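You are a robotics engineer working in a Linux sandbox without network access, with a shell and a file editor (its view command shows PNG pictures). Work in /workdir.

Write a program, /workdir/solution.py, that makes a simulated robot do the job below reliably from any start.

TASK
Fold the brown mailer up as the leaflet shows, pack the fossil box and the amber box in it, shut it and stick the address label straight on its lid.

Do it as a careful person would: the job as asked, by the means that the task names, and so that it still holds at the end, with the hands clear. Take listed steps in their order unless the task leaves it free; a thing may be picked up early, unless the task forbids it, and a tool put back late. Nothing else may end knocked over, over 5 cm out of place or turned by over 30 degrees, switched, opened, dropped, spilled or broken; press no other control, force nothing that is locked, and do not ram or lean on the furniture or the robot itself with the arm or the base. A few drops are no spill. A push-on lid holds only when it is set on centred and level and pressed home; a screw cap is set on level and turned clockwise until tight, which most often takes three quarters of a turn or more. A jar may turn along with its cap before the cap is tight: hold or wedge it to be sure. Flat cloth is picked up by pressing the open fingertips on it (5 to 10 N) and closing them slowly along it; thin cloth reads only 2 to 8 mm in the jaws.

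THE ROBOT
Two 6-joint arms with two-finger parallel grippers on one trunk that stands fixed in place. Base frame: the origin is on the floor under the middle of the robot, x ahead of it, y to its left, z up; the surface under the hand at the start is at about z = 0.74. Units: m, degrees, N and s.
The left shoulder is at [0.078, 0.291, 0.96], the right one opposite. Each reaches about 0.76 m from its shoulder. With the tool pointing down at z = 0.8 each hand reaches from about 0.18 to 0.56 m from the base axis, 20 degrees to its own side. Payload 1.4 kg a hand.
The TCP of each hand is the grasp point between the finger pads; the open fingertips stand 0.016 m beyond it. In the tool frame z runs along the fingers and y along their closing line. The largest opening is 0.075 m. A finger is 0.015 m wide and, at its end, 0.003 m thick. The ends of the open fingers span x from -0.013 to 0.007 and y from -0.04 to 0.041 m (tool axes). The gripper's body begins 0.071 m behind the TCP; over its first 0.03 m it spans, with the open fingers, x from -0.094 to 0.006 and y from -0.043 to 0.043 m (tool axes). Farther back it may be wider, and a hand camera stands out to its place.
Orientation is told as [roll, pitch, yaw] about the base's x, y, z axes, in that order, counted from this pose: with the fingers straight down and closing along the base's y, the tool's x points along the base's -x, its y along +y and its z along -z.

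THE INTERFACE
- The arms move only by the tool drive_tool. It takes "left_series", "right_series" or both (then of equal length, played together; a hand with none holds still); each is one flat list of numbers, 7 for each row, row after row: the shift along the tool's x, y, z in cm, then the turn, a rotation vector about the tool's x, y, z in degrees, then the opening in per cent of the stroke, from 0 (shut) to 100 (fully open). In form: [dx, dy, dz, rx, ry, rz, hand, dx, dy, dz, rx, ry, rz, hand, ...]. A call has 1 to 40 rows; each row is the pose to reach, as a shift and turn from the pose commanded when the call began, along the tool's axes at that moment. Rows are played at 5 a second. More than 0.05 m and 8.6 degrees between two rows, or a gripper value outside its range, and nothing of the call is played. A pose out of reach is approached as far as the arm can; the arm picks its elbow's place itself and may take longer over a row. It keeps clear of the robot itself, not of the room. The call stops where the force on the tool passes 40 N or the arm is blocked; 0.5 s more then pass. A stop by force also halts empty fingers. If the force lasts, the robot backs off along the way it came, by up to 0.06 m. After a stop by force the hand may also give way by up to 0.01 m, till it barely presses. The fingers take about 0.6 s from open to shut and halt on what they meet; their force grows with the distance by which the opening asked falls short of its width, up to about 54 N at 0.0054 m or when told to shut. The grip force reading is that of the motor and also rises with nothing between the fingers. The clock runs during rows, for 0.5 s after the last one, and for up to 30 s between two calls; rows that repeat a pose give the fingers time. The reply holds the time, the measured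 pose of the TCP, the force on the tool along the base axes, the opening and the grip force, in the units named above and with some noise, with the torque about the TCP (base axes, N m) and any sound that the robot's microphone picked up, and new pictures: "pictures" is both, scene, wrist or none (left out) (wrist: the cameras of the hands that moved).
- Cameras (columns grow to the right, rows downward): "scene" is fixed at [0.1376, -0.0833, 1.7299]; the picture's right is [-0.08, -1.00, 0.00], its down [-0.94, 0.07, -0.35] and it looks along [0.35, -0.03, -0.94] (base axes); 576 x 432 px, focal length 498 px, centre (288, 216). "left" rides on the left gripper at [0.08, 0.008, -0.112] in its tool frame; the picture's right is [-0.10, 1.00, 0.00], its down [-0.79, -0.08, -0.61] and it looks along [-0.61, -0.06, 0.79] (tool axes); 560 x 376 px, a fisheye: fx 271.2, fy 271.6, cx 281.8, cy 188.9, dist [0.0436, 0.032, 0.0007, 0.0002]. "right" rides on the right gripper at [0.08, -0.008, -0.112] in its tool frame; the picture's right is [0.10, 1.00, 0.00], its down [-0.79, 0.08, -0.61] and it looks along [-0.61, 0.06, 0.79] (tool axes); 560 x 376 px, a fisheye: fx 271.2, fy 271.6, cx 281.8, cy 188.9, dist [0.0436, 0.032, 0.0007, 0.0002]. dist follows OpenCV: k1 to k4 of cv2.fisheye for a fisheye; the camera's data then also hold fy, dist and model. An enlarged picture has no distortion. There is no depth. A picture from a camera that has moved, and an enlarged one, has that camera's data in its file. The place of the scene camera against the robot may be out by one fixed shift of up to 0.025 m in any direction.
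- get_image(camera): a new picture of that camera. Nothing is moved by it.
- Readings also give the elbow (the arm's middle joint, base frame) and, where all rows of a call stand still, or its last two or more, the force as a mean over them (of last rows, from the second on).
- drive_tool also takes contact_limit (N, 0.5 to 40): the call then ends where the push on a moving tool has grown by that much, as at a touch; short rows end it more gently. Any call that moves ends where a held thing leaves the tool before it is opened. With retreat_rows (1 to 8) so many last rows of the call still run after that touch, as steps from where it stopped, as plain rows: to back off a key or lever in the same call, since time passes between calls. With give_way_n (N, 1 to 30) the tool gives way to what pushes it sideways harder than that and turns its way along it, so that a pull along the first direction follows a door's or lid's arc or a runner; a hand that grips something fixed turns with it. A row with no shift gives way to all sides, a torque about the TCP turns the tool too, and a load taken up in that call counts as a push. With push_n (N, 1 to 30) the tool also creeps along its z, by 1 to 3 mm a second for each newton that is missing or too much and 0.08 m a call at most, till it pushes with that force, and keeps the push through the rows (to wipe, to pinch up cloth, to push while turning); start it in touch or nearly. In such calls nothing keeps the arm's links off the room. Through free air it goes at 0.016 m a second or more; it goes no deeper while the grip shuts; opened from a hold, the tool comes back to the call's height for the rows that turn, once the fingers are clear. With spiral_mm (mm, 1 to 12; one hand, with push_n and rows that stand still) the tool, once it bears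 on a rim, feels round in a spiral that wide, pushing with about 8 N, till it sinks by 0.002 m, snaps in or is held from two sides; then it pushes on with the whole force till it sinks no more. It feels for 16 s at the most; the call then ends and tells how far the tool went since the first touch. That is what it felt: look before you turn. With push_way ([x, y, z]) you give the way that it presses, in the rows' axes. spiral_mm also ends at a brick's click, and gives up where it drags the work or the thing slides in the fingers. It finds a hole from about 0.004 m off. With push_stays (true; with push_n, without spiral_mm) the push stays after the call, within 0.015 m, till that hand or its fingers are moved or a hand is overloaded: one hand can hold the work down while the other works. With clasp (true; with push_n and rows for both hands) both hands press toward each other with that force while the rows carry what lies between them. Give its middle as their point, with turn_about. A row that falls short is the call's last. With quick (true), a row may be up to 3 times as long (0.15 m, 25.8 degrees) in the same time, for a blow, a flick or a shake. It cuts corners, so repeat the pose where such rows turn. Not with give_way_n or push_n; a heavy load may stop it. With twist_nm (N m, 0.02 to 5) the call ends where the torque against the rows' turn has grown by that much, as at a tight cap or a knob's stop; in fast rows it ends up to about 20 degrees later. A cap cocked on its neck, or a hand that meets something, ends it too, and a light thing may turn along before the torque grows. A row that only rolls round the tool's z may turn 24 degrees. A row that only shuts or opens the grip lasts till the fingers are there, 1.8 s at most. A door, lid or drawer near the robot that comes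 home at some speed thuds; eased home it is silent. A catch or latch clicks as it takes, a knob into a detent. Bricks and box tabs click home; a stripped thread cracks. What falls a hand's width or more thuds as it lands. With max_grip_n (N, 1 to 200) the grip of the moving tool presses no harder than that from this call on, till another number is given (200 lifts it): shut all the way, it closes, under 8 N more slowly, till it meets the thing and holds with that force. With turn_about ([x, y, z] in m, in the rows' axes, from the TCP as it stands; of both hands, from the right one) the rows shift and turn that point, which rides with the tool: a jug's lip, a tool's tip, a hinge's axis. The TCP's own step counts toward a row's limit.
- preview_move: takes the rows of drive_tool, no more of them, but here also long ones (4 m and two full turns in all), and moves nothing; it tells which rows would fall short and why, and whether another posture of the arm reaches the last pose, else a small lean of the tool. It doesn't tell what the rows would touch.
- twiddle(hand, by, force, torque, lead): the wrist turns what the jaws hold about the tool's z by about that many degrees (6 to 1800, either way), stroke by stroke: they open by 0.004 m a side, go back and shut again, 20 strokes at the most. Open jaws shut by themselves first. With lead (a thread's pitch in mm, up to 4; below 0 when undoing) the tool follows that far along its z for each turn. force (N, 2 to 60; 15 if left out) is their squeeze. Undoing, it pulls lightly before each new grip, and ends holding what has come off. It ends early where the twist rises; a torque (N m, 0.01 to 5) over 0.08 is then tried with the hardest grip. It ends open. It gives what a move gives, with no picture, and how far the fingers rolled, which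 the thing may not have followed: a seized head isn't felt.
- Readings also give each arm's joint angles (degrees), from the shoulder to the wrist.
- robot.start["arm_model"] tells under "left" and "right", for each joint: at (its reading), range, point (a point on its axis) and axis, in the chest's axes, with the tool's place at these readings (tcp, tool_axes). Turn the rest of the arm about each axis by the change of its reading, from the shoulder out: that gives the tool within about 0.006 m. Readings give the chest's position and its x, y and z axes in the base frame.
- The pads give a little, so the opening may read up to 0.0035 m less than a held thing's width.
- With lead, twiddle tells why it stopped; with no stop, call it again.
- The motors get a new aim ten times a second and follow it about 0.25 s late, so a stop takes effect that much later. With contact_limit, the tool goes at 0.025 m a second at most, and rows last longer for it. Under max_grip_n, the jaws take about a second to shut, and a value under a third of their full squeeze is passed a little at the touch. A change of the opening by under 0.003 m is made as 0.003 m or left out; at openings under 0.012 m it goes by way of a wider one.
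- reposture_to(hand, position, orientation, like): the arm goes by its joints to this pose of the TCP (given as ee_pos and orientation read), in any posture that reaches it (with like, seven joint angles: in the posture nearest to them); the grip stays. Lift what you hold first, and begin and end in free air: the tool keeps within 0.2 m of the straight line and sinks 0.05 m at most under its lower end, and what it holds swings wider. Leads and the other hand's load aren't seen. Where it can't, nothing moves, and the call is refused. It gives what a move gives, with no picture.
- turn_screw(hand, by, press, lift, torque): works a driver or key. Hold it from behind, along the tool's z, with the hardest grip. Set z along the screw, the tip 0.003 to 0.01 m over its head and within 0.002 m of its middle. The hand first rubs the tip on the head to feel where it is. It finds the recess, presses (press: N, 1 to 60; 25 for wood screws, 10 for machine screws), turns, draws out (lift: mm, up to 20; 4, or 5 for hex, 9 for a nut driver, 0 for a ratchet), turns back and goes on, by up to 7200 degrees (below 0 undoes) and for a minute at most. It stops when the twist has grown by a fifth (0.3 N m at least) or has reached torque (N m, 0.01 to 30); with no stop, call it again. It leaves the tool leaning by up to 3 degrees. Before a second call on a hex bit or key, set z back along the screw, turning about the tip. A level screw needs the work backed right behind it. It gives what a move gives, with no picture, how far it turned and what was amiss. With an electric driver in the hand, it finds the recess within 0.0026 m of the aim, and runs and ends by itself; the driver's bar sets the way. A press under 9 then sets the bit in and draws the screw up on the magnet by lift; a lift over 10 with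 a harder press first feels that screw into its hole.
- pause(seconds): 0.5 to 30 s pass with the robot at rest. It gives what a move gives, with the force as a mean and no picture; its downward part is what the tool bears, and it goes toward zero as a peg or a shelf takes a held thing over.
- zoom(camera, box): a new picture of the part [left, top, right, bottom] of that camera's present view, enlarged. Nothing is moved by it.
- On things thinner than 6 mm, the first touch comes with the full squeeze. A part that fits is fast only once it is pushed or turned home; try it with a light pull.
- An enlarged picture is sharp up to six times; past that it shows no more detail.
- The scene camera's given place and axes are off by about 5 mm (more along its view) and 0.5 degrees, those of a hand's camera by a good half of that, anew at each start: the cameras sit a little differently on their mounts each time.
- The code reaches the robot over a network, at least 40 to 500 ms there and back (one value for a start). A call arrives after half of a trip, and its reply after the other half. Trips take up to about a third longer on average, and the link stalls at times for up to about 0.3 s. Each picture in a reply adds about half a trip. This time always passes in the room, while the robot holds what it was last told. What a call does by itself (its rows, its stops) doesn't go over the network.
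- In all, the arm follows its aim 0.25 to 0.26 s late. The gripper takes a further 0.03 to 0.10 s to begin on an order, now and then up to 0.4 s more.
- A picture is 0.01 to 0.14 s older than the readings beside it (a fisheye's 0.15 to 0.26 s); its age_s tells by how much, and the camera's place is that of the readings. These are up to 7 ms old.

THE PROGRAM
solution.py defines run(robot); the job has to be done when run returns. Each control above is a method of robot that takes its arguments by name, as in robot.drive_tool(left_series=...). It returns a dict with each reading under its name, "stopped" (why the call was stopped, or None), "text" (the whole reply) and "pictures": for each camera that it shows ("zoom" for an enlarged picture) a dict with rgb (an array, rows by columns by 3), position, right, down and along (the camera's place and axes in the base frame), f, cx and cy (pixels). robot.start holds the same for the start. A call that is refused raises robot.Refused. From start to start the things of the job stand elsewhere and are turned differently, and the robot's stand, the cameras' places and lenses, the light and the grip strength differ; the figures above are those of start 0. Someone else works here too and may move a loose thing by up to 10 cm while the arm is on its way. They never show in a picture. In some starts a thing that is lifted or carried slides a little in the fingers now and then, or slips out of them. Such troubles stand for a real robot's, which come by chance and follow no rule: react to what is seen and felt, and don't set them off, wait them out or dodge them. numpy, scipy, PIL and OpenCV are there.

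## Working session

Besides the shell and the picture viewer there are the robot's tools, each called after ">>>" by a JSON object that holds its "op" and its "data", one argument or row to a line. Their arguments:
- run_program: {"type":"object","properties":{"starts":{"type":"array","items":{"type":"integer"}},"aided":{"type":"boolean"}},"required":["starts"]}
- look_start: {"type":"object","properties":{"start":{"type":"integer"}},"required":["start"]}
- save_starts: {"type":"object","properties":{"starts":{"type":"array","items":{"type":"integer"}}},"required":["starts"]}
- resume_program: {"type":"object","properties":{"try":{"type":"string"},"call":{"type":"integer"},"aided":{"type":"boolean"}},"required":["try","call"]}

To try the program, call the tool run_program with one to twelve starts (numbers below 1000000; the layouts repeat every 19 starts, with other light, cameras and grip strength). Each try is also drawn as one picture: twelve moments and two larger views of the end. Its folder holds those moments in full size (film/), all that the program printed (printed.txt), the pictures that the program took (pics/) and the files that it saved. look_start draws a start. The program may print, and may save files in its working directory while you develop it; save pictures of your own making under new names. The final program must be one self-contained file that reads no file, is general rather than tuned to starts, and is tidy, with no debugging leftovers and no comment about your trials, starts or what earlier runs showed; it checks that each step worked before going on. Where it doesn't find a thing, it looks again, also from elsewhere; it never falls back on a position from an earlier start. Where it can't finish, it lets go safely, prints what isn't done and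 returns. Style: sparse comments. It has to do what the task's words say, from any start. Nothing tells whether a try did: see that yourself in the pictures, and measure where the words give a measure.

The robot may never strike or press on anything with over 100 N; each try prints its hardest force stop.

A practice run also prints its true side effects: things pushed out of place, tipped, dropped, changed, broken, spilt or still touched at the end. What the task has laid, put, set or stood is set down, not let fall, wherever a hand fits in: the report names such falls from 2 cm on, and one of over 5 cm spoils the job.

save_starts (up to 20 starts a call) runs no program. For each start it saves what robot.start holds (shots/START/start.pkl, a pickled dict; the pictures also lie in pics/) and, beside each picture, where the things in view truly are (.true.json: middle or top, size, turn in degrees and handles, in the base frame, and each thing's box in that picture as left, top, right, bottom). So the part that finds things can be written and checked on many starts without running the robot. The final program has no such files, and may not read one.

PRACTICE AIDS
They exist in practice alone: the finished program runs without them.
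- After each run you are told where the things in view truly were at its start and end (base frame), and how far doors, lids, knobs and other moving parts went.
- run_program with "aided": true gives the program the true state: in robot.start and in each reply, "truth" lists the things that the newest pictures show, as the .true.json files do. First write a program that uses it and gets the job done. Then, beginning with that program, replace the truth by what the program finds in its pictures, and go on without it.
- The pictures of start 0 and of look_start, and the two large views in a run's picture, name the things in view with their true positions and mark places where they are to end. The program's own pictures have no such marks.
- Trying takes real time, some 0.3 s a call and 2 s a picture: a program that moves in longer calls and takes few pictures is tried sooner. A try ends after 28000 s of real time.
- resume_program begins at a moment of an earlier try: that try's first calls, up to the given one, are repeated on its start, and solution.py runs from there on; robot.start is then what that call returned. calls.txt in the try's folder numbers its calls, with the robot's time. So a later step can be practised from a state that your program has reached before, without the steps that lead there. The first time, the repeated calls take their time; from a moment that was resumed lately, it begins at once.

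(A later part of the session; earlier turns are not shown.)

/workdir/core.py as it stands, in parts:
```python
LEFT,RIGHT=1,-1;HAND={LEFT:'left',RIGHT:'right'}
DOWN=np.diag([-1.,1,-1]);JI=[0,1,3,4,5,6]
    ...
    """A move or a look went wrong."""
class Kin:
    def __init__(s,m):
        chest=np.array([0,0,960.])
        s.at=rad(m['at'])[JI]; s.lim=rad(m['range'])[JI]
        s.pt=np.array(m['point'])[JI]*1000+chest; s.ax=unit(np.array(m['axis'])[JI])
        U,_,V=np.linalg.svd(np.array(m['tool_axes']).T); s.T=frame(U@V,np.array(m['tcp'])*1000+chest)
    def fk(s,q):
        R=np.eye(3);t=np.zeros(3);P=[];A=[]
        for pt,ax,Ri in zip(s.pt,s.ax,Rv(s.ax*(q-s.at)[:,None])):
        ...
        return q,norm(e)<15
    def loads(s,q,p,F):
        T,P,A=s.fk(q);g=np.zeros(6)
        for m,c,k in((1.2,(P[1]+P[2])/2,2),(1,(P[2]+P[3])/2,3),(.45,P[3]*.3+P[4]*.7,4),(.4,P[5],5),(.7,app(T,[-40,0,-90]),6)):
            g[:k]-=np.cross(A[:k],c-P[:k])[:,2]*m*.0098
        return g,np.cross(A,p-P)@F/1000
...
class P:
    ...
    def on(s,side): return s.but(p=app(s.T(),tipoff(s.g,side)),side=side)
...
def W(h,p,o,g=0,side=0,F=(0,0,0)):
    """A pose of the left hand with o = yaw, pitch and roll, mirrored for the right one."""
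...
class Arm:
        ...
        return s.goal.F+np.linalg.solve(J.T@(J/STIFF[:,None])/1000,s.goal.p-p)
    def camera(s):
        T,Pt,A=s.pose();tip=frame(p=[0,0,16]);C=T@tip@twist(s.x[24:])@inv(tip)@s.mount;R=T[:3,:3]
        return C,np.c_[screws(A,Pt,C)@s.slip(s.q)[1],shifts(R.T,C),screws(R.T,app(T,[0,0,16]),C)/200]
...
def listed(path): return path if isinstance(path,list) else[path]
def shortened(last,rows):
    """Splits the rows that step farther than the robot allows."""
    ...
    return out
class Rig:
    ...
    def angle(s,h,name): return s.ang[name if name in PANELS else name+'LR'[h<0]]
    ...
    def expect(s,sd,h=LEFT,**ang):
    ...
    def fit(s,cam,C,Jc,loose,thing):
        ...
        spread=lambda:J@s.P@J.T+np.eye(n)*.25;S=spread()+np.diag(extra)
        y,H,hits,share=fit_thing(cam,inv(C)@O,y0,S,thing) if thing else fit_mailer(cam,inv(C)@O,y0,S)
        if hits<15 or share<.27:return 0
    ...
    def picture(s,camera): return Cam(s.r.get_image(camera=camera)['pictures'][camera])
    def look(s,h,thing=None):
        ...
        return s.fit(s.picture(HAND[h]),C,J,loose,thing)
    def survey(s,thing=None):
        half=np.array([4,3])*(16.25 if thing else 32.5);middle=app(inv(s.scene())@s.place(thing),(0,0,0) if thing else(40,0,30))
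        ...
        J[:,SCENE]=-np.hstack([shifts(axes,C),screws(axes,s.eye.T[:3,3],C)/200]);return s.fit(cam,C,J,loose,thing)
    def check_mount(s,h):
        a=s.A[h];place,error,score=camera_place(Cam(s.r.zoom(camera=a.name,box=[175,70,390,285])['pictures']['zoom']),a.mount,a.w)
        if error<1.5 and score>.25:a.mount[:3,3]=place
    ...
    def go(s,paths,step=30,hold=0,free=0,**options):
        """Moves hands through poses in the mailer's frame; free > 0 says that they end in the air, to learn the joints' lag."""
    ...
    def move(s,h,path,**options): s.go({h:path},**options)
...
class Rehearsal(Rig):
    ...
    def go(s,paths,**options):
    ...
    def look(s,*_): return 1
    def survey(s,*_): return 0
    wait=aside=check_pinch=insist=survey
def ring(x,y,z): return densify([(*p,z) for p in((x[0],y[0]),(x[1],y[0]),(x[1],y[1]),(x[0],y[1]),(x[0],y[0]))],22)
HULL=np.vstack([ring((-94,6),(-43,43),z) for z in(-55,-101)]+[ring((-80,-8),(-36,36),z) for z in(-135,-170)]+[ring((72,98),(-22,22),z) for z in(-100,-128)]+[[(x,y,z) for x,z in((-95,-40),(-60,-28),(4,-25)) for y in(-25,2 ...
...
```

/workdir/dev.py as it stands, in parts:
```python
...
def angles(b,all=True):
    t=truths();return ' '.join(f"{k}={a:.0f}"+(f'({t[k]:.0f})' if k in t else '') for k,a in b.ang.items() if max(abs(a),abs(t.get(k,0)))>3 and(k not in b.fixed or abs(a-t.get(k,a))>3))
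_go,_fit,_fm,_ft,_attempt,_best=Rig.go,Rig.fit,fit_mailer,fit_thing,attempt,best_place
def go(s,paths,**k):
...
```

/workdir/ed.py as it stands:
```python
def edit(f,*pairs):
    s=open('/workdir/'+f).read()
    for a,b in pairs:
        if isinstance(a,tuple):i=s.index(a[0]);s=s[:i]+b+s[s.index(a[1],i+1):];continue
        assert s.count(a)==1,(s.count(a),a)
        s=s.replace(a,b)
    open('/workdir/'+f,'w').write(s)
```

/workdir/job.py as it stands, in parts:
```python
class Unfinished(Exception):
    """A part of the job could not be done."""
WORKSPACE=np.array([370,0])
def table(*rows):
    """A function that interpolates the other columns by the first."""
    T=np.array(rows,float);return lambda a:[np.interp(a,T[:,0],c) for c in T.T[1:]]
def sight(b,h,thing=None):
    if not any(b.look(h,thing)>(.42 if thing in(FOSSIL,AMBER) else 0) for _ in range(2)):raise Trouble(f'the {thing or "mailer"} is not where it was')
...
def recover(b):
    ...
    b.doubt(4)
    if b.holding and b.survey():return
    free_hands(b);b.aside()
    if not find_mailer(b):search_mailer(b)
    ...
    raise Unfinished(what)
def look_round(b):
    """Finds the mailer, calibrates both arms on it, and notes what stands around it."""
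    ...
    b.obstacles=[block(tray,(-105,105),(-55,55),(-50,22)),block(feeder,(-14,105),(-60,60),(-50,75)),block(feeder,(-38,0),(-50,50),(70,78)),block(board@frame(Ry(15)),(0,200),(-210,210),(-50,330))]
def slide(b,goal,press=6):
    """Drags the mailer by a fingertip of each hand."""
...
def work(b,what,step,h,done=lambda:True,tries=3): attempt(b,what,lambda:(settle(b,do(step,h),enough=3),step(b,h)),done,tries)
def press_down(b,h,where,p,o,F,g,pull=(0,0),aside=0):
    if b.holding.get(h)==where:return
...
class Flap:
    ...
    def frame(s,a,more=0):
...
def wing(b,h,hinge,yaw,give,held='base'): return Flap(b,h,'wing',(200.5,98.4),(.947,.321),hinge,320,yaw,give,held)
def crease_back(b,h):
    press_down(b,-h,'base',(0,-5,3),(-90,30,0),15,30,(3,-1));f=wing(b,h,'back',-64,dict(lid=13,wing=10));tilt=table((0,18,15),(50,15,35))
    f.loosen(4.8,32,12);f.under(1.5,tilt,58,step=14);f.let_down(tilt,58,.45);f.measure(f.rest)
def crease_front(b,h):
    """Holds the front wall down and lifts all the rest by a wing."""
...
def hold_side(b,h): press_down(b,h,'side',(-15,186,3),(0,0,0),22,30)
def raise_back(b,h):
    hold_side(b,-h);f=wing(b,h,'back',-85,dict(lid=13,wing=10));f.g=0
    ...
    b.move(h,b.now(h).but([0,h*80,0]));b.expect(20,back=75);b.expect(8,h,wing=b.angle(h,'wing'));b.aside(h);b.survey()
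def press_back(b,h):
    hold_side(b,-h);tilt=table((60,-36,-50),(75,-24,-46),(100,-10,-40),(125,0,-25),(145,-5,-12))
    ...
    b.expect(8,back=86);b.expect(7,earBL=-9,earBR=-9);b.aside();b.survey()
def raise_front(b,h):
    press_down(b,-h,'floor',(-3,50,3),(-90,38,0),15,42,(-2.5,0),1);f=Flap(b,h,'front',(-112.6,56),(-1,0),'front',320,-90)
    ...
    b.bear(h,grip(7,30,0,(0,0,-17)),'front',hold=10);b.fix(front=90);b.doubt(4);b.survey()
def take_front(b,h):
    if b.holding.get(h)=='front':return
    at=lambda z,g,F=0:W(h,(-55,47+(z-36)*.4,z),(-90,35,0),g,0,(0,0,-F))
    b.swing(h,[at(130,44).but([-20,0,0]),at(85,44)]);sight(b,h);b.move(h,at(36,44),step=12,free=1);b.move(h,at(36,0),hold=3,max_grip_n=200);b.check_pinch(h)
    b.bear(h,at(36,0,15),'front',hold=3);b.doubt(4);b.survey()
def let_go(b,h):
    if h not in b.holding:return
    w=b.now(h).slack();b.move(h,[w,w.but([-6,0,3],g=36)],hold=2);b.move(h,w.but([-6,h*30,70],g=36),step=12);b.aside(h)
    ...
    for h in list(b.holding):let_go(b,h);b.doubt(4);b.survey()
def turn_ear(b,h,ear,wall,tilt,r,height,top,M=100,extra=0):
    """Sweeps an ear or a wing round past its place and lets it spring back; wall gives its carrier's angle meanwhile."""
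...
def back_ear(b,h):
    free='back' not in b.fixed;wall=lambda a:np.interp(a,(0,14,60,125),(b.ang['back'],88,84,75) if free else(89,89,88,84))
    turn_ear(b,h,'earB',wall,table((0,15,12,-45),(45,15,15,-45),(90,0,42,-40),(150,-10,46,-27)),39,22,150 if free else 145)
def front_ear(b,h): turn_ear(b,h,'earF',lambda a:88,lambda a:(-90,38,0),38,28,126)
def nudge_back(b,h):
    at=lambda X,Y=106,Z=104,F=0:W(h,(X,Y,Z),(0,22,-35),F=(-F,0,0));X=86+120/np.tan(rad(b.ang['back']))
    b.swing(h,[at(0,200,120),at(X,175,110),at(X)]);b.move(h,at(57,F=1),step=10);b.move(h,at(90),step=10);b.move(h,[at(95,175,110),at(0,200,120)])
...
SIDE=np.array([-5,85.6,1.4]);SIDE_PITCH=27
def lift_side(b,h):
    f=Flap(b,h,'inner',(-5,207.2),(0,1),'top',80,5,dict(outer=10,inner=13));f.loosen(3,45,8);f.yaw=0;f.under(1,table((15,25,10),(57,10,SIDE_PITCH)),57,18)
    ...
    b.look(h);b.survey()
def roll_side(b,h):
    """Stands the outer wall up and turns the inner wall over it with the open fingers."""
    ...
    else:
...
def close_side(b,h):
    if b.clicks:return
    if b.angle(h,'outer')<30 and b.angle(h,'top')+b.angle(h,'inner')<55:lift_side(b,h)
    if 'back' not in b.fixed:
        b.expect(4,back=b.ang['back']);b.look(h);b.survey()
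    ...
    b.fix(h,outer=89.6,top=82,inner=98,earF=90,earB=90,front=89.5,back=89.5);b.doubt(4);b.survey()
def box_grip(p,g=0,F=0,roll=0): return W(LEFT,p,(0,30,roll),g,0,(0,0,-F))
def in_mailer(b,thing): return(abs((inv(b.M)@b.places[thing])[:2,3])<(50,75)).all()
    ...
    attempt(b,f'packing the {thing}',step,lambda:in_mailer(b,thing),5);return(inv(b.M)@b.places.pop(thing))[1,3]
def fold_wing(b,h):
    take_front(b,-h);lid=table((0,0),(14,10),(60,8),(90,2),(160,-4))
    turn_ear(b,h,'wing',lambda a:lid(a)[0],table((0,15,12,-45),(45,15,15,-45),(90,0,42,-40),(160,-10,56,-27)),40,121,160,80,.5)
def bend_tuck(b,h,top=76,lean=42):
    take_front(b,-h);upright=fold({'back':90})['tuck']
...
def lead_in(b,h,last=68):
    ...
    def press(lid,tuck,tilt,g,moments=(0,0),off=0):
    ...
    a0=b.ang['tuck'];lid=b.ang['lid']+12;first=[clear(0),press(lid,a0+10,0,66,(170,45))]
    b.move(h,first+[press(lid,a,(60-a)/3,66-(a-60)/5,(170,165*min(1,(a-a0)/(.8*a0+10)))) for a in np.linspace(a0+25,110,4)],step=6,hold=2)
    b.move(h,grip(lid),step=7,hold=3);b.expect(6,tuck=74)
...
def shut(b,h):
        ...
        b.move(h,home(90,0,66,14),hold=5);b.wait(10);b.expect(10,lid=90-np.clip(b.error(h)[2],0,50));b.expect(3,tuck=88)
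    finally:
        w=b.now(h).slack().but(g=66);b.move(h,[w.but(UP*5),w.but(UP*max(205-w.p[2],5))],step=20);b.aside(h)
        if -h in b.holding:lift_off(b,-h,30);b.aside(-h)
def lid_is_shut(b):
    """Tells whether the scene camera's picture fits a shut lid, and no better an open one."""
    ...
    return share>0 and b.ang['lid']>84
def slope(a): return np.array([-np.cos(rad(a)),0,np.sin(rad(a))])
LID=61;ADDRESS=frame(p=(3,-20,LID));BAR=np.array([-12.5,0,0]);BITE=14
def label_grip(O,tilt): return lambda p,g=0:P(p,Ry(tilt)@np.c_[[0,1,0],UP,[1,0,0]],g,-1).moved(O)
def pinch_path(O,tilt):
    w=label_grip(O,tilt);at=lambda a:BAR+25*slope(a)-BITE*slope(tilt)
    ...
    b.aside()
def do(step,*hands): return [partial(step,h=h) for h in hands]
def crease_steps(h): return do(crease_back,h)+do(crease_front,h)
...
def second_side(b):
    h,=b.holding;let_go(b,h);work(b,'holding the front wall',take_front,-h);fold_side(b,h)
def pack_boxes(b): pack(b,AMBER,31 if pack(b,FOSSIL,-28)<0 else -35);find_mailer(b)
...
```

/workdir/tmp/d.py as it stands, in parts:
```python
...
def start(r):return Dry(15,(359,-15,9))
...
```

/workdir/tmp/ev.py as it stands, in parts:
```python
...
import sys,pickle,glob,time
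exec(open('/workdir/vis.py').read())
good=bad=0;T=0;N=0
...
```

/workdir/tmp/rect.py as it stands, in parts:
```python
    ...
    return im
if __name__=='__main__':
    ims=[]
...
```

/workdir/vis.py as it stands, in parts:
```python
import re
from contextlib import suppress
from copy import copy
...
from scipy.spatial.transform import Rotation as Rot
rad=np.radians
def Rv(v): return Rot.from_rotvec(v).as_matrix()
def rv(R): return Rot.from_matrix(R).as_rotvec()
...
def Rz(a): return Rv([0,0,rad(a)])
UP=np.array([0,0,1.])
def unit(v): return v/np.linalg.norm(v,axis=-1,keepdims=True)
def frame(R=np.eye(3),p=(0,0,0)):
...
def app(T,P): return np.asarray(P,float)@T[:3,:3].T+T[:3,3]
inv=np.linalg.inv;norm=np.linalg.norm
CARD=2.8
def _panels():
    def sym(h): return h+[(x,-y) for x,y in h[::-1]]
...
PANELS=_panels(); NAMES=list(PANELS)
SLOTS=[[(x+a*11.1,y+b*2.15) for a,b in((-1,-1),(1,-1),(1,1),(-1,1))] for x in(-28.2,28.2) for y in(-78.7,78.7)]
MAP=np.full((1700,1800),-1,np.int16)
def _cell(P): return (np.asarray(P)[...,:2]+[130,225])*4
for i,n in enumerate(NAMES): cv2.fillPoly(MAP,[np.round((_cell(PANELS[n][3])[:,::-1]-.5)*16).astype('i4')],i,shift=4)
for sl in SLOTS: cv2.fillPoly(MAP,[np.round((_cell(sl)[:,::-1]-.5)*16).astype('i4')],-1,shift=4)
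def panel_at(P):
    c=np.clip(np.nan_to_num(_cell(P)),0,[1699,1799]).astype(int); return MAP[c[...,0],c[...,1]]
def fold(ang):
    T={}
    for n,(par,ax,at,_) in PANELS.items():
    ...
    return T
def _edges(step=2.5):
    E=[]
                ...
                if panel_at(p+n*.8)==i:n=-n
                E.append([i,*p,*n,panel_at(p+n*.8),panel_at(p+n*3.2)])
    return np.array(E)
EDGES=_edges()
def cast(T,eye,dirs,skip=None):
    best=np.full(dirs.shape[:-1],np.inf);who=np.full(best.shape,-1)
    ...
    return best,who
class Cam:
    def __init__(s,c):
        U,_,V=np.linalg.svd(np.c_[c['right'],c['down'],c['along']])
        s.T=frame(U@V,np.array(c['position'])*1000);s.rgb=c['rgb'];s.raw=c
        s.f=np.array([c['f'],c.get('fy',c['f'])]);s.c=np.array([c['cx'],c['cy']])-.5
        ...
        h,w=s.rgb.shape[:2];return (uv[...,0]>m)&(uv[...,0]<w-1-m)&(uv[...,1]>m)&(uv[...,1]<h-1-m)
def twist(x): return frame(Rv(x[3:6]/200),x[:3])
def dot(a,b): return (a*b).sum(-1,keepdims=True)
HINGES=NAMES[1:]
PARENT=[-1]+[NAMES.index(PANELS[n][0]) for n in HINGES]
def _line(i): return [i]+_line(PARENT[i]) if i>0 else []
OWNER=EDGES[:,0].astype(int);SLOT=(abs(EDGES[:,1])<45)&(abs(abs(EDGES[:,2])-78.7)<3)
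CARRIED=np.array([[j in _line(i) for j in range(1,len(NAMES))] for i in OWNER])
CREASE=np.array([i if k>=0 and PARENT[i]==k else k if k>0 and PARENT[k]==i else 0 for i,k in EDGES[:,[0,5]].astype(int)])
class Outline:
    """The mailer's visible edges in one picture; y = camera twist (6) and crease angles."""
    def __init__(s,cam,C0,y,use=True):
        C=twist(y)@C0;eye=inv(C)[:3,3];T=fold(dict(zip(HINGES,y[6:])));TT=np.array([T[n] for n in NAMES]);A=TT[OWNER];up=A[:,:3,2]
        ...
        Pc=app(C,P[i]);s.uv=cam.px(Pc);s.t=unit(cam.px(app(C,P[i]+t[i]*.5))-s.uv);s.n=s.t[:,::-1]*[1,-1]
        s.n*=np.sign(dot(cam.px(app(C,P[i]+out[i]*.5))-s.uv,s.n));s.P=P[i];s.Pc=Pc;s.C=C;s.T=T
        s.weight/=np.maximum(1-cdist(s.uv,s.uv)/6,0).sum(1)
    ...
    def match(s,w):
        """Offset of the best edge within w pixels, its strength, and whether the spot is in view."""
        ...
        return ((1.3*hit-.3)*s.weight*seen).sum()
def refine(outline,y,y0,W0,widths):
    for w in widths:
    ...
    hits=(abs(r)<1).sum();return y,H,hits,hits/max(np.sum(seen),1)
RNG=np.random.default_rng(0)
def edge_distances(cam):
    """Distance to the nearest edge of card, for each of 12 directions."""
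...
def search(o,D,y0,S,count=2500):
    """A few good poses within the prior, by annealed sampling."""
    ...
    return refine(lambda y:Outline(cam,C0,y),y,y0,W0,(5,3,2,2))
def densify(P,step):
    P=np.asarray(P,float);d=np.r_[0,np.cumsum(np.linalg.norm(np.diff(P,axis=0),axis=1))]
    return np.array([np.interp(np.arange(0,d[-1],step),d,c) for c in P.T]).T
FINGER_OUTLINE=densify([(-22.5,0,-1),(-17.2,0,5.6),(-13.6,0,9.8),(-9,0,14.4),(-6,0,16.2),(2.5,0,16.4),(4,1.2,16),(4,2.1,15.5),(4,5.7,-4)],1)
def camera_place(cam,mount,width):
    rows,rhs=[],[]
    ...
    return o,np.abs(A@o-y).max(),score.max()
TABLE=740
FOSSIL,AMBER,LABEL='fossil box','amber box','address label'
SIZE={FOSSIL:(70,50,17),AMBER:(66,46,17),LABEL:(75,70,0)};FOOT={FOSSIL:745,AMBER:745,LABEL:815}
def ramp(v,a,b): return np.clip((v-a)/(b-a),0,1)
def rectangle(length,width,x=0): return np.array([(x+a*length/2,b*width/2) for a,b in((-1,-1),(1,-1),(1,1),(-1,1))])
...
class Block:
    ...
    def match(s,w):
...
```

```bash
cd /workdir && cat > tmp/e2.py <<'E'
import sys;sys.path.insert(0,'/workdir')
from ed import edit
def doc(sig,text):
    return (sig+'\n',sig+'\n'+' '*(len(sig)-len(sig.lstrip())+4)+'"""'+text+'"""\n')
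edit('job.py',
("    if b.holding and b.survey():return\n","    if b.holding and(b.survey() or any(b.look(h) for h in b.holding)):return\n"),
("def let_go(b,h):\n",'''def hold_front(b,h):
    """Takes the front wall again if it was let go; it springs back until a side is locked."""
    if b.holding.get(h)=='front' or 'back' in b.fixed:return take_front(b,h)
    b.fixed=b.fixed-{'front'};b.expect(15,front=50);b.survey();raise_front(b,h)
def let_go(b,h):
'''),
("    free='back' not in b.fixed;wall=","    hold_front(b,-h);free='back' not in b.fixed;wall="),
("def front_ear(b,h): turn_ear(","def front_ear(b,h): hold_front(b,-h);turn_ear("),
("    at=lambda X,Y=106,Z=104,F=0:W(h,(X,Y,Z),(0,22,-35)",'    """Pushes the back wall upright by its wing."""\n    hold_front(b,-h);at=lambda X,Y=106,Z=104,F=0:W(h,(X,Y,Z),(0,22,-35)'),
("    if b.clicks:return\n    if b.angle(h,'outer')<30","    if b.clicks:return\n    hold_front(b,-h)\n    if b.angle(h,'outer')<30"),
("    h,=b.holding;let_go(b,h);work(","    h=LEFT if 'outerR' in b.fixed else RIGHT;let_go(b,h);work("),
("def take_front(b,h):\n    if",'def take_front(b,h):\n    """Pinches the standing front wall and holds the mailer down by it."""\n    if'),
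doc('def sight(b,h,thing=None):','Sees the mailer or a thing with a hand\'s camera before going on.'),
doc('def press_back(b,h):','Bends the back wall far over, so that it stays upright when let go.'),
doc('def raise_front(b,h):','Stands the front wall up and keeps it pinched.'),
doc('def lift_side(b,h):','Lifts the side flap off the table and creases its three folds.'),
doc('def lid_is_shut(b):','')[:1]*2,
("class Unfinished(Exception):","'# Looking and recovering'\nclass Unfinished(Exception):"),
("def slide(b,goal,press=6):","'# Moving the mailer'\ndef slide(b,goal,press=6):"),
("def press_down(b,h,","'# Folding the walls'\ndef press_down(b,h,"),
("def box_grip(","'# Packing'\ndef box_grip("),
("def fold_wing(b,h):","'# Shutting the lid'\ndef fold_wing(b,h):"),
("def slope(a):","'# The label'\ndef slope(a):"),
("def do(step,*hands):","'# The job'\ndef do(step,*hands):"),
("LID=61;ADDRESS","ADDRESS"),("WORKSPACE=np.array([370,0])\n",""),
)
edit('core.py',
("LEFT,RIGHT=1,-1;","'# The robot'\nLEFT,RIGHT=1,-1;"),
("def ring(x,y,z):","'# Room to move'\ndef ring(x,y,z):"),
doc('class Kin:','One arm\'s kinematics, without its third joint, which stays at zero.'),
doc('    def loads(s,q,p,F):','The joint torques of the arm\'s weight, and of a force at a point.'),
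doc('    def camera(s):','The hand camera\'s pose, and its derivative by the calibration.'),
doc('    def check_mount(s,h):','Corrects the hand camera\'s place by where it sees the fingers.'),
doc('    def survey(s,thing=None):','Measures the mailer or a thing in an enlarged scene picture.'),
)
edit('vis.py',
("import re\n",'''"""Folds the mailer, packs both boxes in it, shuts it and sticks the address label on its lid.

Lengths are in mm, forces in N and crease angles in degrees. Steps are written for the left hand and mirrored for the right one, in the mailer's frame: X from its front wall to its back wall, Y to the left and z up from the table.
"""
import re
'''),
("rad=np.radians\n","rad=np.radians;inv=np.linalg.inv;norm=np.linalg.norm\nUP=np.array([0,0,1.]);RNG=np.random.default_rng(0)\nTABLE=740;WORKSPACE=np.array([370,0]);CARD=2.8;LID=61\nFOSSIL,AMBER,LABEL='fossil box','amber box','address label'\nSIZE={FOSSIL:(70,50,17),AMBER:(66,46,17),LABEL:(75,70,0)};FOOT={FOSSIL:745,AMBER:745,LABEL:815}\n'# Geometry'\n"),
("UP=np.array([0,0,1.])\ndef unit","def unit"),("inv=np.linalg.inv;norm=np.linalg.norm\nCARD=2.8\n","""def twist(x): return frame(Rv(x[3:6]/200),x[:3])
def dot(a,b): return (a*b).sum(-1,keepdims=True)
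def densify(P,step):
    P=np.asarray(P,float);d=np.r_[0,np.cumsum(norm(np.diff(P,axis=0),axis=1))]
    return np.array([np.interp(np.arange(0,d[-1],step),d,c) for c in P.T]).T
'# The mailer\\'s shape'
"""),
("def twist(x): return frame(Rv(x[3:6]/200),x[:3])\ndef dot(a,b): return (a*b).sum(-1,keepdims=True)\nHINGES","HINGES"),
("RNG=np.random.default_rng(0)\ndef edge_d","def edge_d"),
(("def densify(P,step):\n    P=np.asarray(P,float);d=np.r_[0,np.cumsum(np.linalg","FINGER_OUTLINE"),""),
(("TABLE=740\nFOSSIL","def ramp"),""),
(("MAP=np.full","def panel_at"),'''def _cell(P): return (np.asarray(P)[...,:2]+[130,225])*4
def _panel_map():
    cells=np.full((1700,1800),-1,np.int16)
    for i,polygon in [(i,PANELS[n][3]) for i,n in enumerate(NAMES)]+[(-1,slot) for slot in SLOTS]:cv2.fillPoly(cells,[np.round((_cell(polygon)[:,::-1]-.5)*16).astype('i4')],i,shift=4)
    return cells
MAP=_panel_map()
'''),
(("HINGES=NAMES[1:]","class Outline"),""),
("EDGES=_edges()\n",'''def _line(i): return [i]+_line(PARENT[i]) if i>0 else []
EDGES=_edges();HINGES=NAMES[1:]
PARENT=[-1]+[NAMES.index(PANELS[n][0]) for n in HINGES]
OWNER=EDGES[:,0].astype(int);SLOT=(abs(EDGES[:,1])<45)&(abs(abs(EDGES[:,2])-78.7)<3)
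CARRIED=np.array([[j in _line(i) for j in range(1,len(NAMES))] for i in OWNER])
CREASE=np.array([i if k>=0 and PARENT[i]==k else k if k>0 and PARENT[k]==i else 0 for i,k in EDGES[:,[0,5]].astype(int)])
'''),
("panel_at(p+n*.8),panel_at(p+n*3.2)]","panel_at(p+n*.8)]"),
doc('def _panels():','For each panel of the flat blank: its parent, its crease\'s axis and place, and its outline.'),
doc('def fold(ang):','Each panel\'s frame at these crease angles.'),
doc('def _edges(step=2.5):','Points along all outlines: panel, place, outward normal and the panel beyond.'),
doc('def cast(T,eye,dirs,skip=None):','The depth and the number of the first panel that each ray meets.'),
doc('def refine(outline,y,y0,W0,widths):','Robust least squares on edges: the state, its information, and the number and share of hits.'),
doc('def camera_place(cam,mount,width):','Where a hand camera sits on its hand, from the outline of both fingers.'),
("class Cam:\n","'# Measuring in pictures'\nclass Cam:\n    \"\"\"A picture with its camera's model.\"\"\"\n"),
("CELL=3\n","'# Finding things from afar'\nCELL=3\n"),
(";s.rgb=c['rgb'];s.raw=c",";s.rgb=c['rgb']"),
(";s.Pc=Pc;s.C=C",";s.Pc=Pc;s.C=C"),
)
edit('dev.py',("_go,_fit,","_ci=Cam.__init__\ndef _init(s,c):_ci(s,c);s.raw=c\nCam.__init__=_init\n_go,_fit,"))
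s=open('/workdir/vis.py').read();a,b=s.split('\n',7)[:7],None
s=s.replace('np.linalg.norm(','norm(');open('/workdir/vis.py','w').write(s)
E
python3 tmp/e2.py; grep -n "EDGES\[" vis.py | grep -o "EDGES\[[^]]*\]*" | sort -u | tr '\n' ' '; python3 - <<'E'
import numpy as np
o={};exec(open('/workdir/old/v101/vis.py').read(),o);n={};exec(open('/workdir/vis.py').read(),n)
print([(k,np.array_equal(o[k],n[k])) for k in('MAP','OWNER','SLOT','CARRIED','CREASE','FINGER_OUTLINE')],np.array_equal(o['EDGES'][:,:6],n['EDGES']))
E
cat > fmt.py <<'E'
# fmt.py: vis+core+job -> final.py, renamed and wrapped
import ast,re,textwrap,functools,builtins,symtable
from ast import _Precedence as PR
WIDTH=110
def M(s):return dict(p.split(':') for p in s.split())
GLOBAL=M('Rv:from_rotvec rv:to_rotvec Rx:rot_x Ry:rot_y Rz:rot_z app:transform Cam:Camera Kin:Kinematics JI:JOINTS Rot:Rotation ang:angles feat:features Pc:in_camera tipoff:tip_offset QMID:MID_POSTURE MAP:PANEL_MAP _line:_lineage')
ROBOT=M('b:rig h:hand P:Pose W:hand_pose w:pose K:kin g:opening U:across table:schedule do:with_hand Pt:pivots')
ATTR=M('ang:angles px:pixel feat:features Pc:in_camera like:likeness')
ATTR_FILE={'vis':M('P:points f:focal c:centre k:distortion n:normal t:tangent i:index'),'rest':M('b:rig h:hand A:arms x:state P:cov M:mailer K:kin r:robot Tr:reading qt:q_true qd:q_aim dir:direction tau:torque w:width g:opening cmd:command lim:limits pt:pivots ax:axes fk:forward ik:inverse n:normal')}
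KEYWORD=M('b:rig h:hand A:arms x:state P:cov g:opening n:normal')
LOCAL={'frame':'','app':'P:points','densify':'P:points d:along c:column','_panels':'h:half P:panels s:side k:suffix m:mirror c:middle sym:symmetric pts:points sx:flip','_cell':'P:points','panel_at':'P:points c:cell','_panel_map':'n:name',
'fold':'n:name par:parent ax:axis c:cos s:sin p:pivot','_edges':'E:samples L:length k:count poly:polygon a:start b:end d:along','cast':'n:name Ti:to_panel o:origin',
'Cam.__init__':'c:picture L:log','Cam.evidence':'g:step','Cam.px':'P:points','Cam.inside':'m:margin h:height w:width','Cam.sample':'img:image',
'Outline.__init__':'TT:stack A:owner P:points n:normal t:tangent','Outline.jacobian':'n:normal ax:index cols:columns','Outline.match':'w:reach d:offsets f:profile g:strength','Outline.score':'w:reach g:strength',
'refine':'w:reach o:edges g:strength sg:sigma W:weights r:residual','edge_distances':'h:height w:width N:normals n:normal','search':'o:edges D:distances s:scale','fit_mailer':'o:edges','fit_thing':'o:edges g:steps',
'camera_place':'P:points t:tangent n:normal g:steps S:offsets o:place','Block.__init__':'t:tangent','Block.step':'w:reach','Block.match':'w:reach d:offsets g:strength',
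'Kin.__init__':'m:model','Kin.fk':'P:pivots A:axes pt:pivot ax:axis','Kin.solve':'w:wrist pt:pivots ax:axes','Kin.ik':'P:pivots A:axes e:error d:step','Kin.loads':'P:pivots A:axes g:gravity m:mass c:centre',
'P.to':'o:other','P.but':'d:shift k:changes','P.moved':'','W':'o:turn m:mirror','screws':'A:axes','shifts':'A:axes','Arm.read':'r:reply','Arm.slip':'g:gravity t:load','Arm.force':'A:axes','Arm.camera':'A:axes','Arm.aim':'w:wanted t:load d:slip','Arm.__init__':'x:state',
'named':'k:name a:angle','shortened':'w:wanted','Rig.__init__':'a:arm','Rig.tip':'a:arm','Rig.expect':'a:angle','Rig.check_mount':'a:arm','Rig.anchor':'a:arm','Rig.play':'a:arm R:hand_rows w:wanted','Rig.go':'a:arm v:previous w:wanted R:hand_rows','Rig.arc':'pose:reached','Rehearsal.__init__':'a:arm',
'rim':'n:name','table':'T:columns a:key c:column','look_round':'o:turn','slide':'o:turn','press_down':'o:turn','Flap.__init__':'M:moment','Flap.flick':'e:edge w:at','Flap.finger':'',
'crease_back':'f:flap','crease_front':'f:flap','raise_back':'f:flap','raise_front':'f:flap','lift_side':'f:flap M:moment','turn_ear':'M:moment r:radius','bend_tuck':'M:moment','pinch_path':'w:grip','roll_side':'r:radius'}
class Rename(ast.NodeVisitor):
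    def __init__(s,file,scope,method):
        s.names={**GLOBAL,**(ROBOT if file!='vis' else{}),**({'s':'self'} if method else{}),**M(LOCAL.get(scope,''))};s.scope=scope;s.seen={}
        s.attrs={**ATTR,**ATTR_FILE['vis' if file=='vis' else'rest']};s.keys=dict(KEYWORD) if file!='vis' else{}
        if s.names.get('M')=='moment':s.keys['M']='moment'
    def new(s,n):
        m=s.names.get(n,n);assert s.seen.setdefault(m,n)==n,(s.scope,n,m,s.seen[m]);return m
    def visit_Name(s,n):n.id=s.new(n.id)
    def visit_arg(s,n):n.arg=s.new(n.arg)
    def visit_keyword(s,n):n.arg=s.keys.get(n.arg,n.arg);s.generic_visit(n)
    def visit_alias(s,n):n.asname=None if n.asname=='Rot' else n.asname
    def visit_Attribute(s,n):
        own=isinstance(n.value,ast.Name) and n.value.id
        if own not in('np','cv2'):n.attr='moment' if s.scope.startswith('Flap') and own=='s' and n.attr=='M' else s.attrs.get(n.attr,n.attr)
        s.generic_visit(n)
    def visit_FunctionDef(s,n):
        n.name=s.attrs.get(n.name,n.name) if '.' in s.scope and n.name==s.scope.split('.')[1] and not s.seen else s.new(n.name);s.generic_visit(n)
class Defs(ast.NodeTransformer):
    def visit_Assign(s,n):
        if isinstance(n.value,ast.Lambda) and isinstance(n.targets[0],ast.Name):return ast.FunctionDef(n.targets[0].id,n.value.args,[ast.Return(n.value.body)],[],None,None,[])
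        return n
class Un(ast._Unparser):
    def visit_Call(s,n):
        if len(n.args)==1 and not n.keywords and isinstance(n.args[0],ast.GeneratorExp):s.set_precedence(PR.ATOM,n.func);s.traverse(n.func);s.traverse(n.args[0])
        else:super().visit_Call(n)
    def visit_JoinedStr(s,n):
        t=''.join(v.value if isinstance(v,ast.Constant) else'{'+ex(v.value).replace("'",'"')+'}' for v in n.values);assert"'" not in t;s.write("f'"+t+"'")
    def visit_Constant(s,n):
        v=n.value
        if isinstance(v,str) and'\\' in v:s.write("r'"+v+"'")
        elif isinstance(v,float):s.write(repr(v).replace('e-0','e-'))
        else:super().visit_Constant(n)
    def visit_UnaryOp(s,n):
        if isinstance(n.op,ast.Not) and s.get_precedence(n)<=PR.CMP:s.set_precedence(PR.TEST,n)
        super().visit_UnaryOp(n)
    def visit_BoolOp(s,n):
        own=PR.AND if isinstance(n.op,ast.And) else PR.OR
        with s.require_parens(own,n):
            for k,v in enumerate(n.values):s.write((' and ' if own==PR.AND else' or ')*(k>0));s.set_precedence(PR.NOT,v);s.traverse(v)
    def visit_BinOp(s,n):
        if isinstance(n.op,ast.Pow) and isinstance(n.right,(ast.Constant,ast.Name)):s.set_precedence(PR.ATOM,n.left);s.traverse(n.left);s.write('**');s.traverse(n.right)
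        else:super().visit_BinOp(n)
def ex(n,bare=False):
    u=Un()
    if bare:u.set_precedence(PR.TUPLE,n)
    return u.visit(n)
@functools.cache
def scan(t):
    depth=0;q=None;mask=[];pairs=[]
    for i,c in enumerate(t):
        if q:q=None if c==q else q;mask.append('_');continue
        if c in'\'"':q=c
        if c in')]}':
            depth-=1
            if not depth:pairs.append((o,i))
        mask.append(c if not depth and not q else'_')
        if c in'([{':
            if not depth:o=i
            depth+=1
    m=''.join(mask);m=re.sub(r'lambda[^:]*:',lambda k:'_'*len(k[0]),m);m=re.sub(r' for (.*?) in ',lambda k:' for '+'_'*len(k[1])+'_in_',m)
    return m,pairs
def pieces(t):
    m,_=scan(t)
    for pat in([r' (?=for |if )'] if' for ' in m else[])+[r'(?<=,) ',r' (?=if |else )',r' (?=or )',r' (?=and )',r' (?=[<>] |[<>=!]= )',r' (?=\| )',r' (?=& )',r' (?=[-+] )',r' (?=[*/@%] |// )']:
        cuts=[k.start() for k in re.finditer(pat,m) if pat!=r' (?=for |if )' or k.start()>=m.index(' for ')]
        if cuts:return[t[a+1:b] for a,b in zip([-1]+cuts,cuts+[len(t)])]
def cost(L):return len(L)+sum(50+len(l)-WIDTH for l in L if len(l)>WIDTH)+.3*sum(bool(re.match(r'\s*[)\]}].{12}',l)) for l in L)
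@functools.cache
def wrap(t,ind,inside):
    if ind+len(t)<=WIDTH:return(' '*ind+t,)
    P=inside and pieces(t)
    if P and len(P)>1:
        L=[wrap(p,ind,True) for p in P];short=max(map(len,P))<34 or len(P)>8;out=[];last=False
        for l in L:
            if last and len(l)==1 and(short or not P[0].endswith(',')) and len(out[-1])+len(l[0])-ind<WIDTH:out[-1]+=' '+l[0].lstrip()
            else:out+=l;last=len(l)==1
        if P[0].endswith(',') and not out[-1].endswith(',') and not short:out[-1]+=','*(len(out[-1])<WIDTH)
        return tuple(out)
    C=[(*wrap(t[:a+1],ind,False),*wrap(t[a+1:b],ind+4,True),*wrap(t[b:],ind,False)) for a,b in scan(t)[1][::-1] if b-a>12 and ind+max(a+1,len(t)-b)<=WIDTH] if t[0] not in')]}' else[]
    return min(C,key=cost,default=(' '*ind+t,))
def line(head,value,tail,ind):
    one=wrap(head+value+tail,ind,False)
    if len(one)==1 and len(one[0])<=WIDTH or not value:return list(one)
    two=(' '*ind+head+'(',*wrap(value,ind+4,True),' '*ind+')'+tail)
    return list(two if cost(two)<cost(one) else one)
def text(n):return isinstance(n,ast.Expr) and isinstance(n.value,ast.Constant) and isinstance(n.value.value,str) and n.value.value
def body(B,ind,top=False,cls=False):
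    out=[];isdef=lambda n:isinstance(n,(ast.FunctionDef,ast.ClassDef));kind=lambda n:'' if not isinstance(n,(ast.Import,ast.ImportFrom)) else'third' if re.search('cv2|numpy|scipy',ex(n)) else'std'
    for k,n in enumerate(B):
        p=B[k-1]
        if k and(isdef(n) or isdef(p) or top and(text(n) or text(p) or kind(n)!=kind(p))):out+=['']*(2 if top and(isdef(n) and not text(p) or isdef(p) or text(n)) else 1)
        out+=stmt(n,ind)
    return out
def stmt(n,ind):
    I=' '*ind;sub=lambda B:body(B,ind+4);t=text(n)
    if t and t[0]=='#':return[I+t]
    if t:
        if ind+len(t)+6<=WIDTH and'\n' not in t:return[I+'"""'+t+'"""']
        return[l for k,p in enumerate(('"""'+t.strip()).split('\n\n')) for l in['']*(k>0)+textwrap.wrap(p,WIDTH,initial_indent=I,subsequent_indent=I)]+[I+'"""']
    match n:
        case ast.FunctionDef():return[I+'@'+ex(d) for d in n.decorator_list]+line(f'def {n.name}({ex(n.args)}):','','',ind)+sub(n.body)
        case ast.ClassDef():return[I+f'class {n.name}'+(f'({ex(n.bases[0])})' if n.bases else'')+':']+sub(n.body)
        case ast.If():
            L=line('if ',ex(n.test),':',ind)+sub(n.body)
            if len(n.orelse)==1 and isinstance(n.orelse[0],ast.If):E=stmt(n.orelse[0],ind);return L+[I+'el'+E[0].lstrip()]+E[1:]
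            return L+([I+'else:']+sub(n.orelse) if n.orelse else[])
        case ast.For():assert not n.orelse;return line(f'for {ex(n.target,1)} in ',ex(n.iter),':',ind)+sub(n.body)
        case ast.While():return line('while ',ex(n.test),':',ind)+sub(n.body)
        case ast.With():return[I+f'with {ex(n.items[0])}:']+sub(n.body)
        case ast.Try():
            L=[I+'try:']+sub(n.body);assert not n.orelse
            for h in n.handlers:L+=[I+'except '+ex(h.type)+(f' as {h.name}' if h.name else'')+':']+sub(h.body)
            return L+([I+'finally:']+sub(n.finalbody) if n.finalbody else[])
        case ast.Assign():return line(''.join(ex(t,1)+' = ' for t in n.targets),ex(n.value,1),'',ind)
        case ast.AugAssign():return line(f'{ex(n.target)} {Un.binop[type(n.op).__name__]}= ',ex(n.value,1),'',ind)
        case ast.Return() if n.value:return line('return ',ex(n.value,1),'',ind)
    return line(ex(n).strip(),'','',ind)
def build(files):
    B=[]
    for f,src in files:
        for n in ast.parse(src).body:
            if isinstance(n,ast.ClassDef):
                for m in n.body:Rename(f,n.name+'.'+getattr(m,'name',''),True).visit(m)
                n.name={**GLOBAL,**ROBOT}.get(n.name,n.name)
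            else:Rename(f,getattr(n,'name',''),False).visit(n)
            B.append(Defs().visit(n))
    return B
if __name__=='__main__':
    B=build([(f,open(f+'.py').read()) for f in('vis','core','job')]);src='\n'.join(body(B,0,True))+'\n';open('final.py','w').write(src)
    def bare(t):
        for n in ast.walk(t):
            if isinstance(getattr(n,'body',0),list):n.body=[x for x in n.body if not text(x)]
        return ast.dump(t)
    assert bare(ast.parse(src))==bare(ast.Module(B,[])),'printing changed the tree'
    T=ast.parse(src);N=list(ast.walk(T));G={};exec(src,G)
    def free(t):return{x.get_name() for x in t.get_symbols() if x.is_global() and x.is_referenced()}.union(*map(free,t.get_children()))
    used=free(symtable.symtable(src,'f','exec'));print('lines',src.count('\n'),'long',[k+1 for k,l in enumerate(src.split('\n')) if len(l)>WIDTH],'\nunknown',used-set(G)-set(dir(builtins)),'unused',set(G)-used)
    params={n.arg for n in N if isinstance(n,ast.arg)};keys={n.arg for n in N if isinstance(n,ast.keyword)};print('foreign keywords',*sorted(keys-params-{None}))
    made={n.attr for n in N if isinstance(n,ast.Attribute) and isinstance(n.ctx,ast.Store)}|{n.name for n in N if isinstance(n,ast.FunctionDef)}
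    read={n.attr for n in N if isinstance(n,ast.Attribute) and isinstance(n.ctx,ast.Load) and ex(n.value).split('.')[0] not in('np','cv2')};print('foreign attributes',*sorted(read-made))
    print('never read',{n.attr for n in N if isinstance(n,ast.Attribute) and isinstance(n.ctx,ast.Store)}-read)
E
python3 fmt.py
```

```text
EDGES[:,0] EDGES[:,1:2] EDGES[:,1] EDGES[:,2:3] EDGES[:,2] EDGES[:,3:4] EDGES[:,4:5] EDGES[:,[0,5]] [('MAP', True), ('OWNER', True), ('SLOT', True), ('CARRIED', True), ('CREASE', True), ('FINGER_OUTLINE', True)] TrueTraceback (most recent call last):
  File "/workdir/fmt.py", line 155, in <module>
    assert bare(ast.parse(src))==bare(ast.Module(B,[])),'printing changed the tree'
                ~~~~~~~~~^^^^^
    return compile(source, filename, mode, flags,
                   _feature_version=feature_version, optimize=optimize)
  File "<unknown>", line 1509
    return (body**2.sum(1) - along**2 < radius**2).any(1).mean()
                   ^
SyntaxError: invalid decimal literal
```

```bash
cd /workdir && python3 - <<'E'
from ed import edit
edit('fmt.py',("(ast.Constant,ast.Name)):s.set_precedence(PR.ATOM,n.left);s.traverse(n.left);s.write('**');s.traverse(n.right)","(ast.Constant,ast.Name)):\n            with s.require_parens(PR.POWER,n):s.set_precedence(PR.ATOM,n.left);s.traverse(n.left);s.write('**');s.traverse(n.right)"))
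E
python3 fmt.py; wc final.py; sed -n '1,40p' final.py; grep -n "^def lead_in" final.py
```

```text
  3058  14098 112294 final.py
"""Folds the mailer, packs both boxes in it, shuts it and sticks the address label on its lid.

Lengths are in mm, forces in N and crease angles in degrees. Steps are written for the left hand and mirrored
for the right one, in the mailer's frame: X from its front wall to its back wall, Y to the left and z up from
the table.
"""

import re
from contextlib import suppress
from copy import copy
from functools import partial
from itertools import product

import cv2
import numpy as np
from scipy.ndimage import uniform_filter
from scipy.spatial.distance import cdist
from scipy.spatial.transform import Rotation

rad = np.radians
inv = np.linalg.inv
norm = np.linalg.norm
UP = np.array([0, 0, 1.0])
RNG = np.random.default_rng(0)
TABLE = 740
WORKSPACE = np.array([370, 0])
CARD = 2.8
LID = 61
FOSSIL, AMBER, LABEL = 'fossil box', 'amber box', 'address label'
SIZE = {FOSSIL: (70, 50, 17), AMBER: (66, 46, 17), LABEL: (75, 70, 0)}
FOOT = {FOSSIL: 745, AMBER: 745, LABEL: 815}


# Geometry

def from_rotvec(v):
    return Rotation.from_rotvec(v).as_matrix()


def to_rotvec(R):
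2721:def lead_in(rig, hand, last=68):Traceback (most recent call last):
  File "/workdir/fmt.py", line 156, in <module>
    assert bare(ast.parse(src))==bare(ast.Module(B,[])),'printing changed the tree'
                ~~~~~~~~~^^^^^
    return compile(source, filename, mode, flags,
                   _feature_version=feature_version, optimize=optimize)
  File "<unknown>", line 1518
    ),
     ^
SyntaxError: invalid syntax
```

```bash
cd /workdir && sed -n '1508,1522p' final.py
```

```text
        along = np.maximum(rays @ body.T, 0)
        return ((body**2).sum(1) - along**2 < radius**2).any(1).mean()

    poses = [
        hand_pose(hand, p, (yaw, pitch, 0))
        for p,
        yaw,
        pitch in (
            ((200, 560, 950), 30, 15), ((30, 570, 950), 60, 15), ((390, 410, 1080), 20, 45),
            ((400, 290, 1080), 0, 45)
        ),
    ]
    return min(poses, key=lambda pose: hidden(pose) + 0.04 * poses.index(pose))
```

```bash
cd /workdir && python3 - <<'E'
from ed import edit
edit('fmt.py',("re.sub(r' for (.*?) in ',lambda k:' for '+'_'*len(k[1])+'_in_',m)","re.sub(r'\\bfor (.*?) in ',lambda k:'for '+'_'*len(k[1])+'_in_',m)"))
E
python3 fmt.py; n=$(grep -n "^def lead_in" final.py | cut -d: -f1); sed -n "$n,+62p" final.py
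```

```text
def lead_in(rig, hand, last=68):
    """Takes the corner of lid and tuck flap between the fingers, and leads the flap in behind the front wall.
    """

    def press(lid, tuck, tilt, opening, moments=(0, 0), off=0):
        p, _, hinges = corner(rig, lid, tuck, off)
        Fx, Fz = np.linalg.solve(np.cross([0, -1, 0], p - hinges)[:, ::2], moments)
        return on_corner(hand, p, tilt, opening, -1, (Fx, 0, Fz))

    def grip(lid):
        front, rear, hinges = corner(rig, lid, 118)
        p = (front + rear) / 2
        d = rear - front
        x, _, z = hinges[0] - p
        down = min(4.5, 200 / x)
        return on_corner(
            hand, p, np.degrees(np.arctan2(d[2], d[0])), norm(d), 0, ((200 - down * x) / z, 0, -down)
        )

    def clear(off):
        return press(rig.angles['lid'], rig.angles['tuck'], 0, 66, off=off)

    rig.swing(hand, [clear(12).but([-30, hand * 130, 30]), clear(12).but(UP * 30)])
    rig.expect(4, lid=rig.angles['lid'])
    sight(rig, hand)
    rig.move(hand, clear(10), step=15, free=1)
    a0 = rig.angles['tuck']
    lid = rig.angles['lid'] + 12
    first = [clear(0), press(lid, a0 + 10, 0, 66, (170, 45))]
    rig.move(
        hand,
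        first
        + [
            press(lid, a, (60 - a) / 3, 66 - (a - 60) / 5, (170, 165 * min(1, (a - a0) / (0.8 * a0 + 10))))
            for a in np.linspace(a0 + 25, 110, 4)
        ],
        step=6,
        hold=2,
    )
    rig.move(hand, grip(lid), step=7, hold=3)
    rig.expect(6, tuck=74)
    if rig.error(hand)[2] > 12:
        raise Trouble('the tuck flap does not fold')
    rig.move(hand, [grip(a) for a in np.linspace(lid, last, 5)[1:]], step=7)
    rig.expect(10, lid=15)
    if rig.error(hand)[2] > 18:
        rig.move(hand, [grip(40), grip(22)], step=10)
        raise Trouble('the lid does not go down')
    if rig.error(hand) @ (0.5, 0, 1) > 1:
        rig.move(hand, grip(last).but(F=rig.force(hand) * [1, 0, 1]), hold=2)


def steady(rig, hand):
    """Holds the mailer down by a fingertip on its side wall."""
    press_down(rig, hand, 'side wall', (-20, 83, LID + 1), (0, 15, -38), 14, 0, (0, -1.5), 1)
    if rig.error(hand)[2] < -11:
        raise Trouble('the finger slips off the side wall')


def shut(rig, hand):
    """Leads the tuck flap in, unless it is in already, and presses the lid down."""

    def home(lid, tilt, opening, F):Traceback (most recent call last):
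  File "/workdir/fmt.py", line 156, in <module>
    assert bare(ast.parse(src))==bare(ast.Module(B,[])),'printing changed the tree'
           ^^^^^^^^^^^^^^^^^^^^^^^^^^^^^^^^^^^^^^^^^^^^
AssertionError: printing changed the tree
```

```bash
cd /workdir && python3 - <<'E'
from ed import edit
edit('fmt.py',("    assert bare(ast.parse(src))==bare(ast.Module(B,[])),'printing changed the tree'","    one,two=bare(ast.parse(src)),bare(ast.Module(B,[]));k=next((k for k,(a,b) in enumerate(zip(one,two)) if a!=b),0);assert one==two,(one[k-200:k+100],two[k-200:k+100])"))
E
python3 fmt.py 2>&1 | tail -8
```

```text
Traceback (most recent call last):
  File "/workdir/fmt.py", line 156, in <module>
    one,two=bare(ast.parse(src)),bare(ast.Module(B,[]));k=next((k for k,(a,b) in enumerate(zip(one,two)) if a!=b),0);assert one==two,(one[k-200:k+100],two[k-200:k+100])
                                                                                                                            ^^^^^^^^
AssertionError: ("ue(value=Attribute(value=Subscript(value=Attribute(value=Name(id='self', ctx=Load()), attr='arms', ctx=Load()), slice=Name(id='hand', ctx=Load()), ctx=Load()), attr='width', ctx=Load()), conversion=-1), Constant(value=' mm')])]))])])]), ClassDef(name='Rehearsal', bases=[Name(id='Rig', ctx=Load())], ", "ue(value=Attribute(value=Subscript(value=Attribute(value=Name(id='self', ctx=Load()), attr='arms', ctx=Load()), slice=Name(id='hand', ctx=Load()), ctx=Load()), attr='width', ctx=Load()), conversion=-1, format_spec=JoinedStr(values=[Constant(value='.1f')])), Constant(value=' mm')])]))])])]), ClassDef")
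```

```bash
cd /workdir && python3 - <<'E'
from ed import edit
edit('fmt.py',("""+ex(v.value).replace("'",'"')+'}'""","""+ex(v.value).replace("'",'"')+(':'+v.format_spec.values[0].value if v.format_spec else'')+'}'"""))
edit('job.py',("Takes the corner of lid and tuck flap between the fingers, and leads the flap in behind the front wall.","Grips the corner of lid and tuck flap, and leads the flap in behind the front wall."),
("    b.move(h,first+[press(lid,a,(60-a)/3,66-(a-60)/5,(170,165*min(1,(a-a0)/(.8*a0+10)))) for a in np.linspace(a0+25,110,4)],step=6,hold=2)",
 "    bend=[press(lid,a,(60-a)/3,66-(a-60)/5,(170,165*min(1,(a-a0)/(.8*a0+10)))) for a in np.linspace(a0+25,110,4)];b.move(h,first+bend,step=6,hold=2)"))
E
python3 fmt.py 2>&1 | tail -8; grep -n -B1 '^ *"""$' final.py | cut -c1-130
```

```text
lines 3050 long [] 
unknown {'b', 'n', 'z', 'hand', 'a', 'k', 'size', 'j'} unused {'__builtins__', 'ring', '__doc__', 'run'}
foreign keywords arms axis borderMode borderType box carrying cov default degrees earB earBL earBR earF holding indexing keepdims like max_grip_n mode order orientation position prepend rcond returnPoints return_index wing wingL wingR
foreign attributes Refused add all any append argmax as_euler as_matrix as_rotvec astype copy count discard drive_tool findall from_euler from_matrix get get_image hand hinge items join max mean min moment panel pause pop random ravel reposture_to reshape rig round shape standard_normal start sum tolist transpose update values zoom
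never read set()
5-the table.
6:"""
--
699-    average it over.
700:    """
--
917-    with.
918:    """
--
1002-        force.
1003:        """
--
1035-        for.
1036:        """
--
1084-    both arms' errors.
1085:    """
--
1167-        that was found.
1168:        """
--
1307-        the joints' lag.
1308:        """
--
1536-    most.
1537:    """
--
1932-    elastically.
1933:    """
--
1992-        pad.
1993:        """
--
2267-    meanwhile.
2268:    """
```

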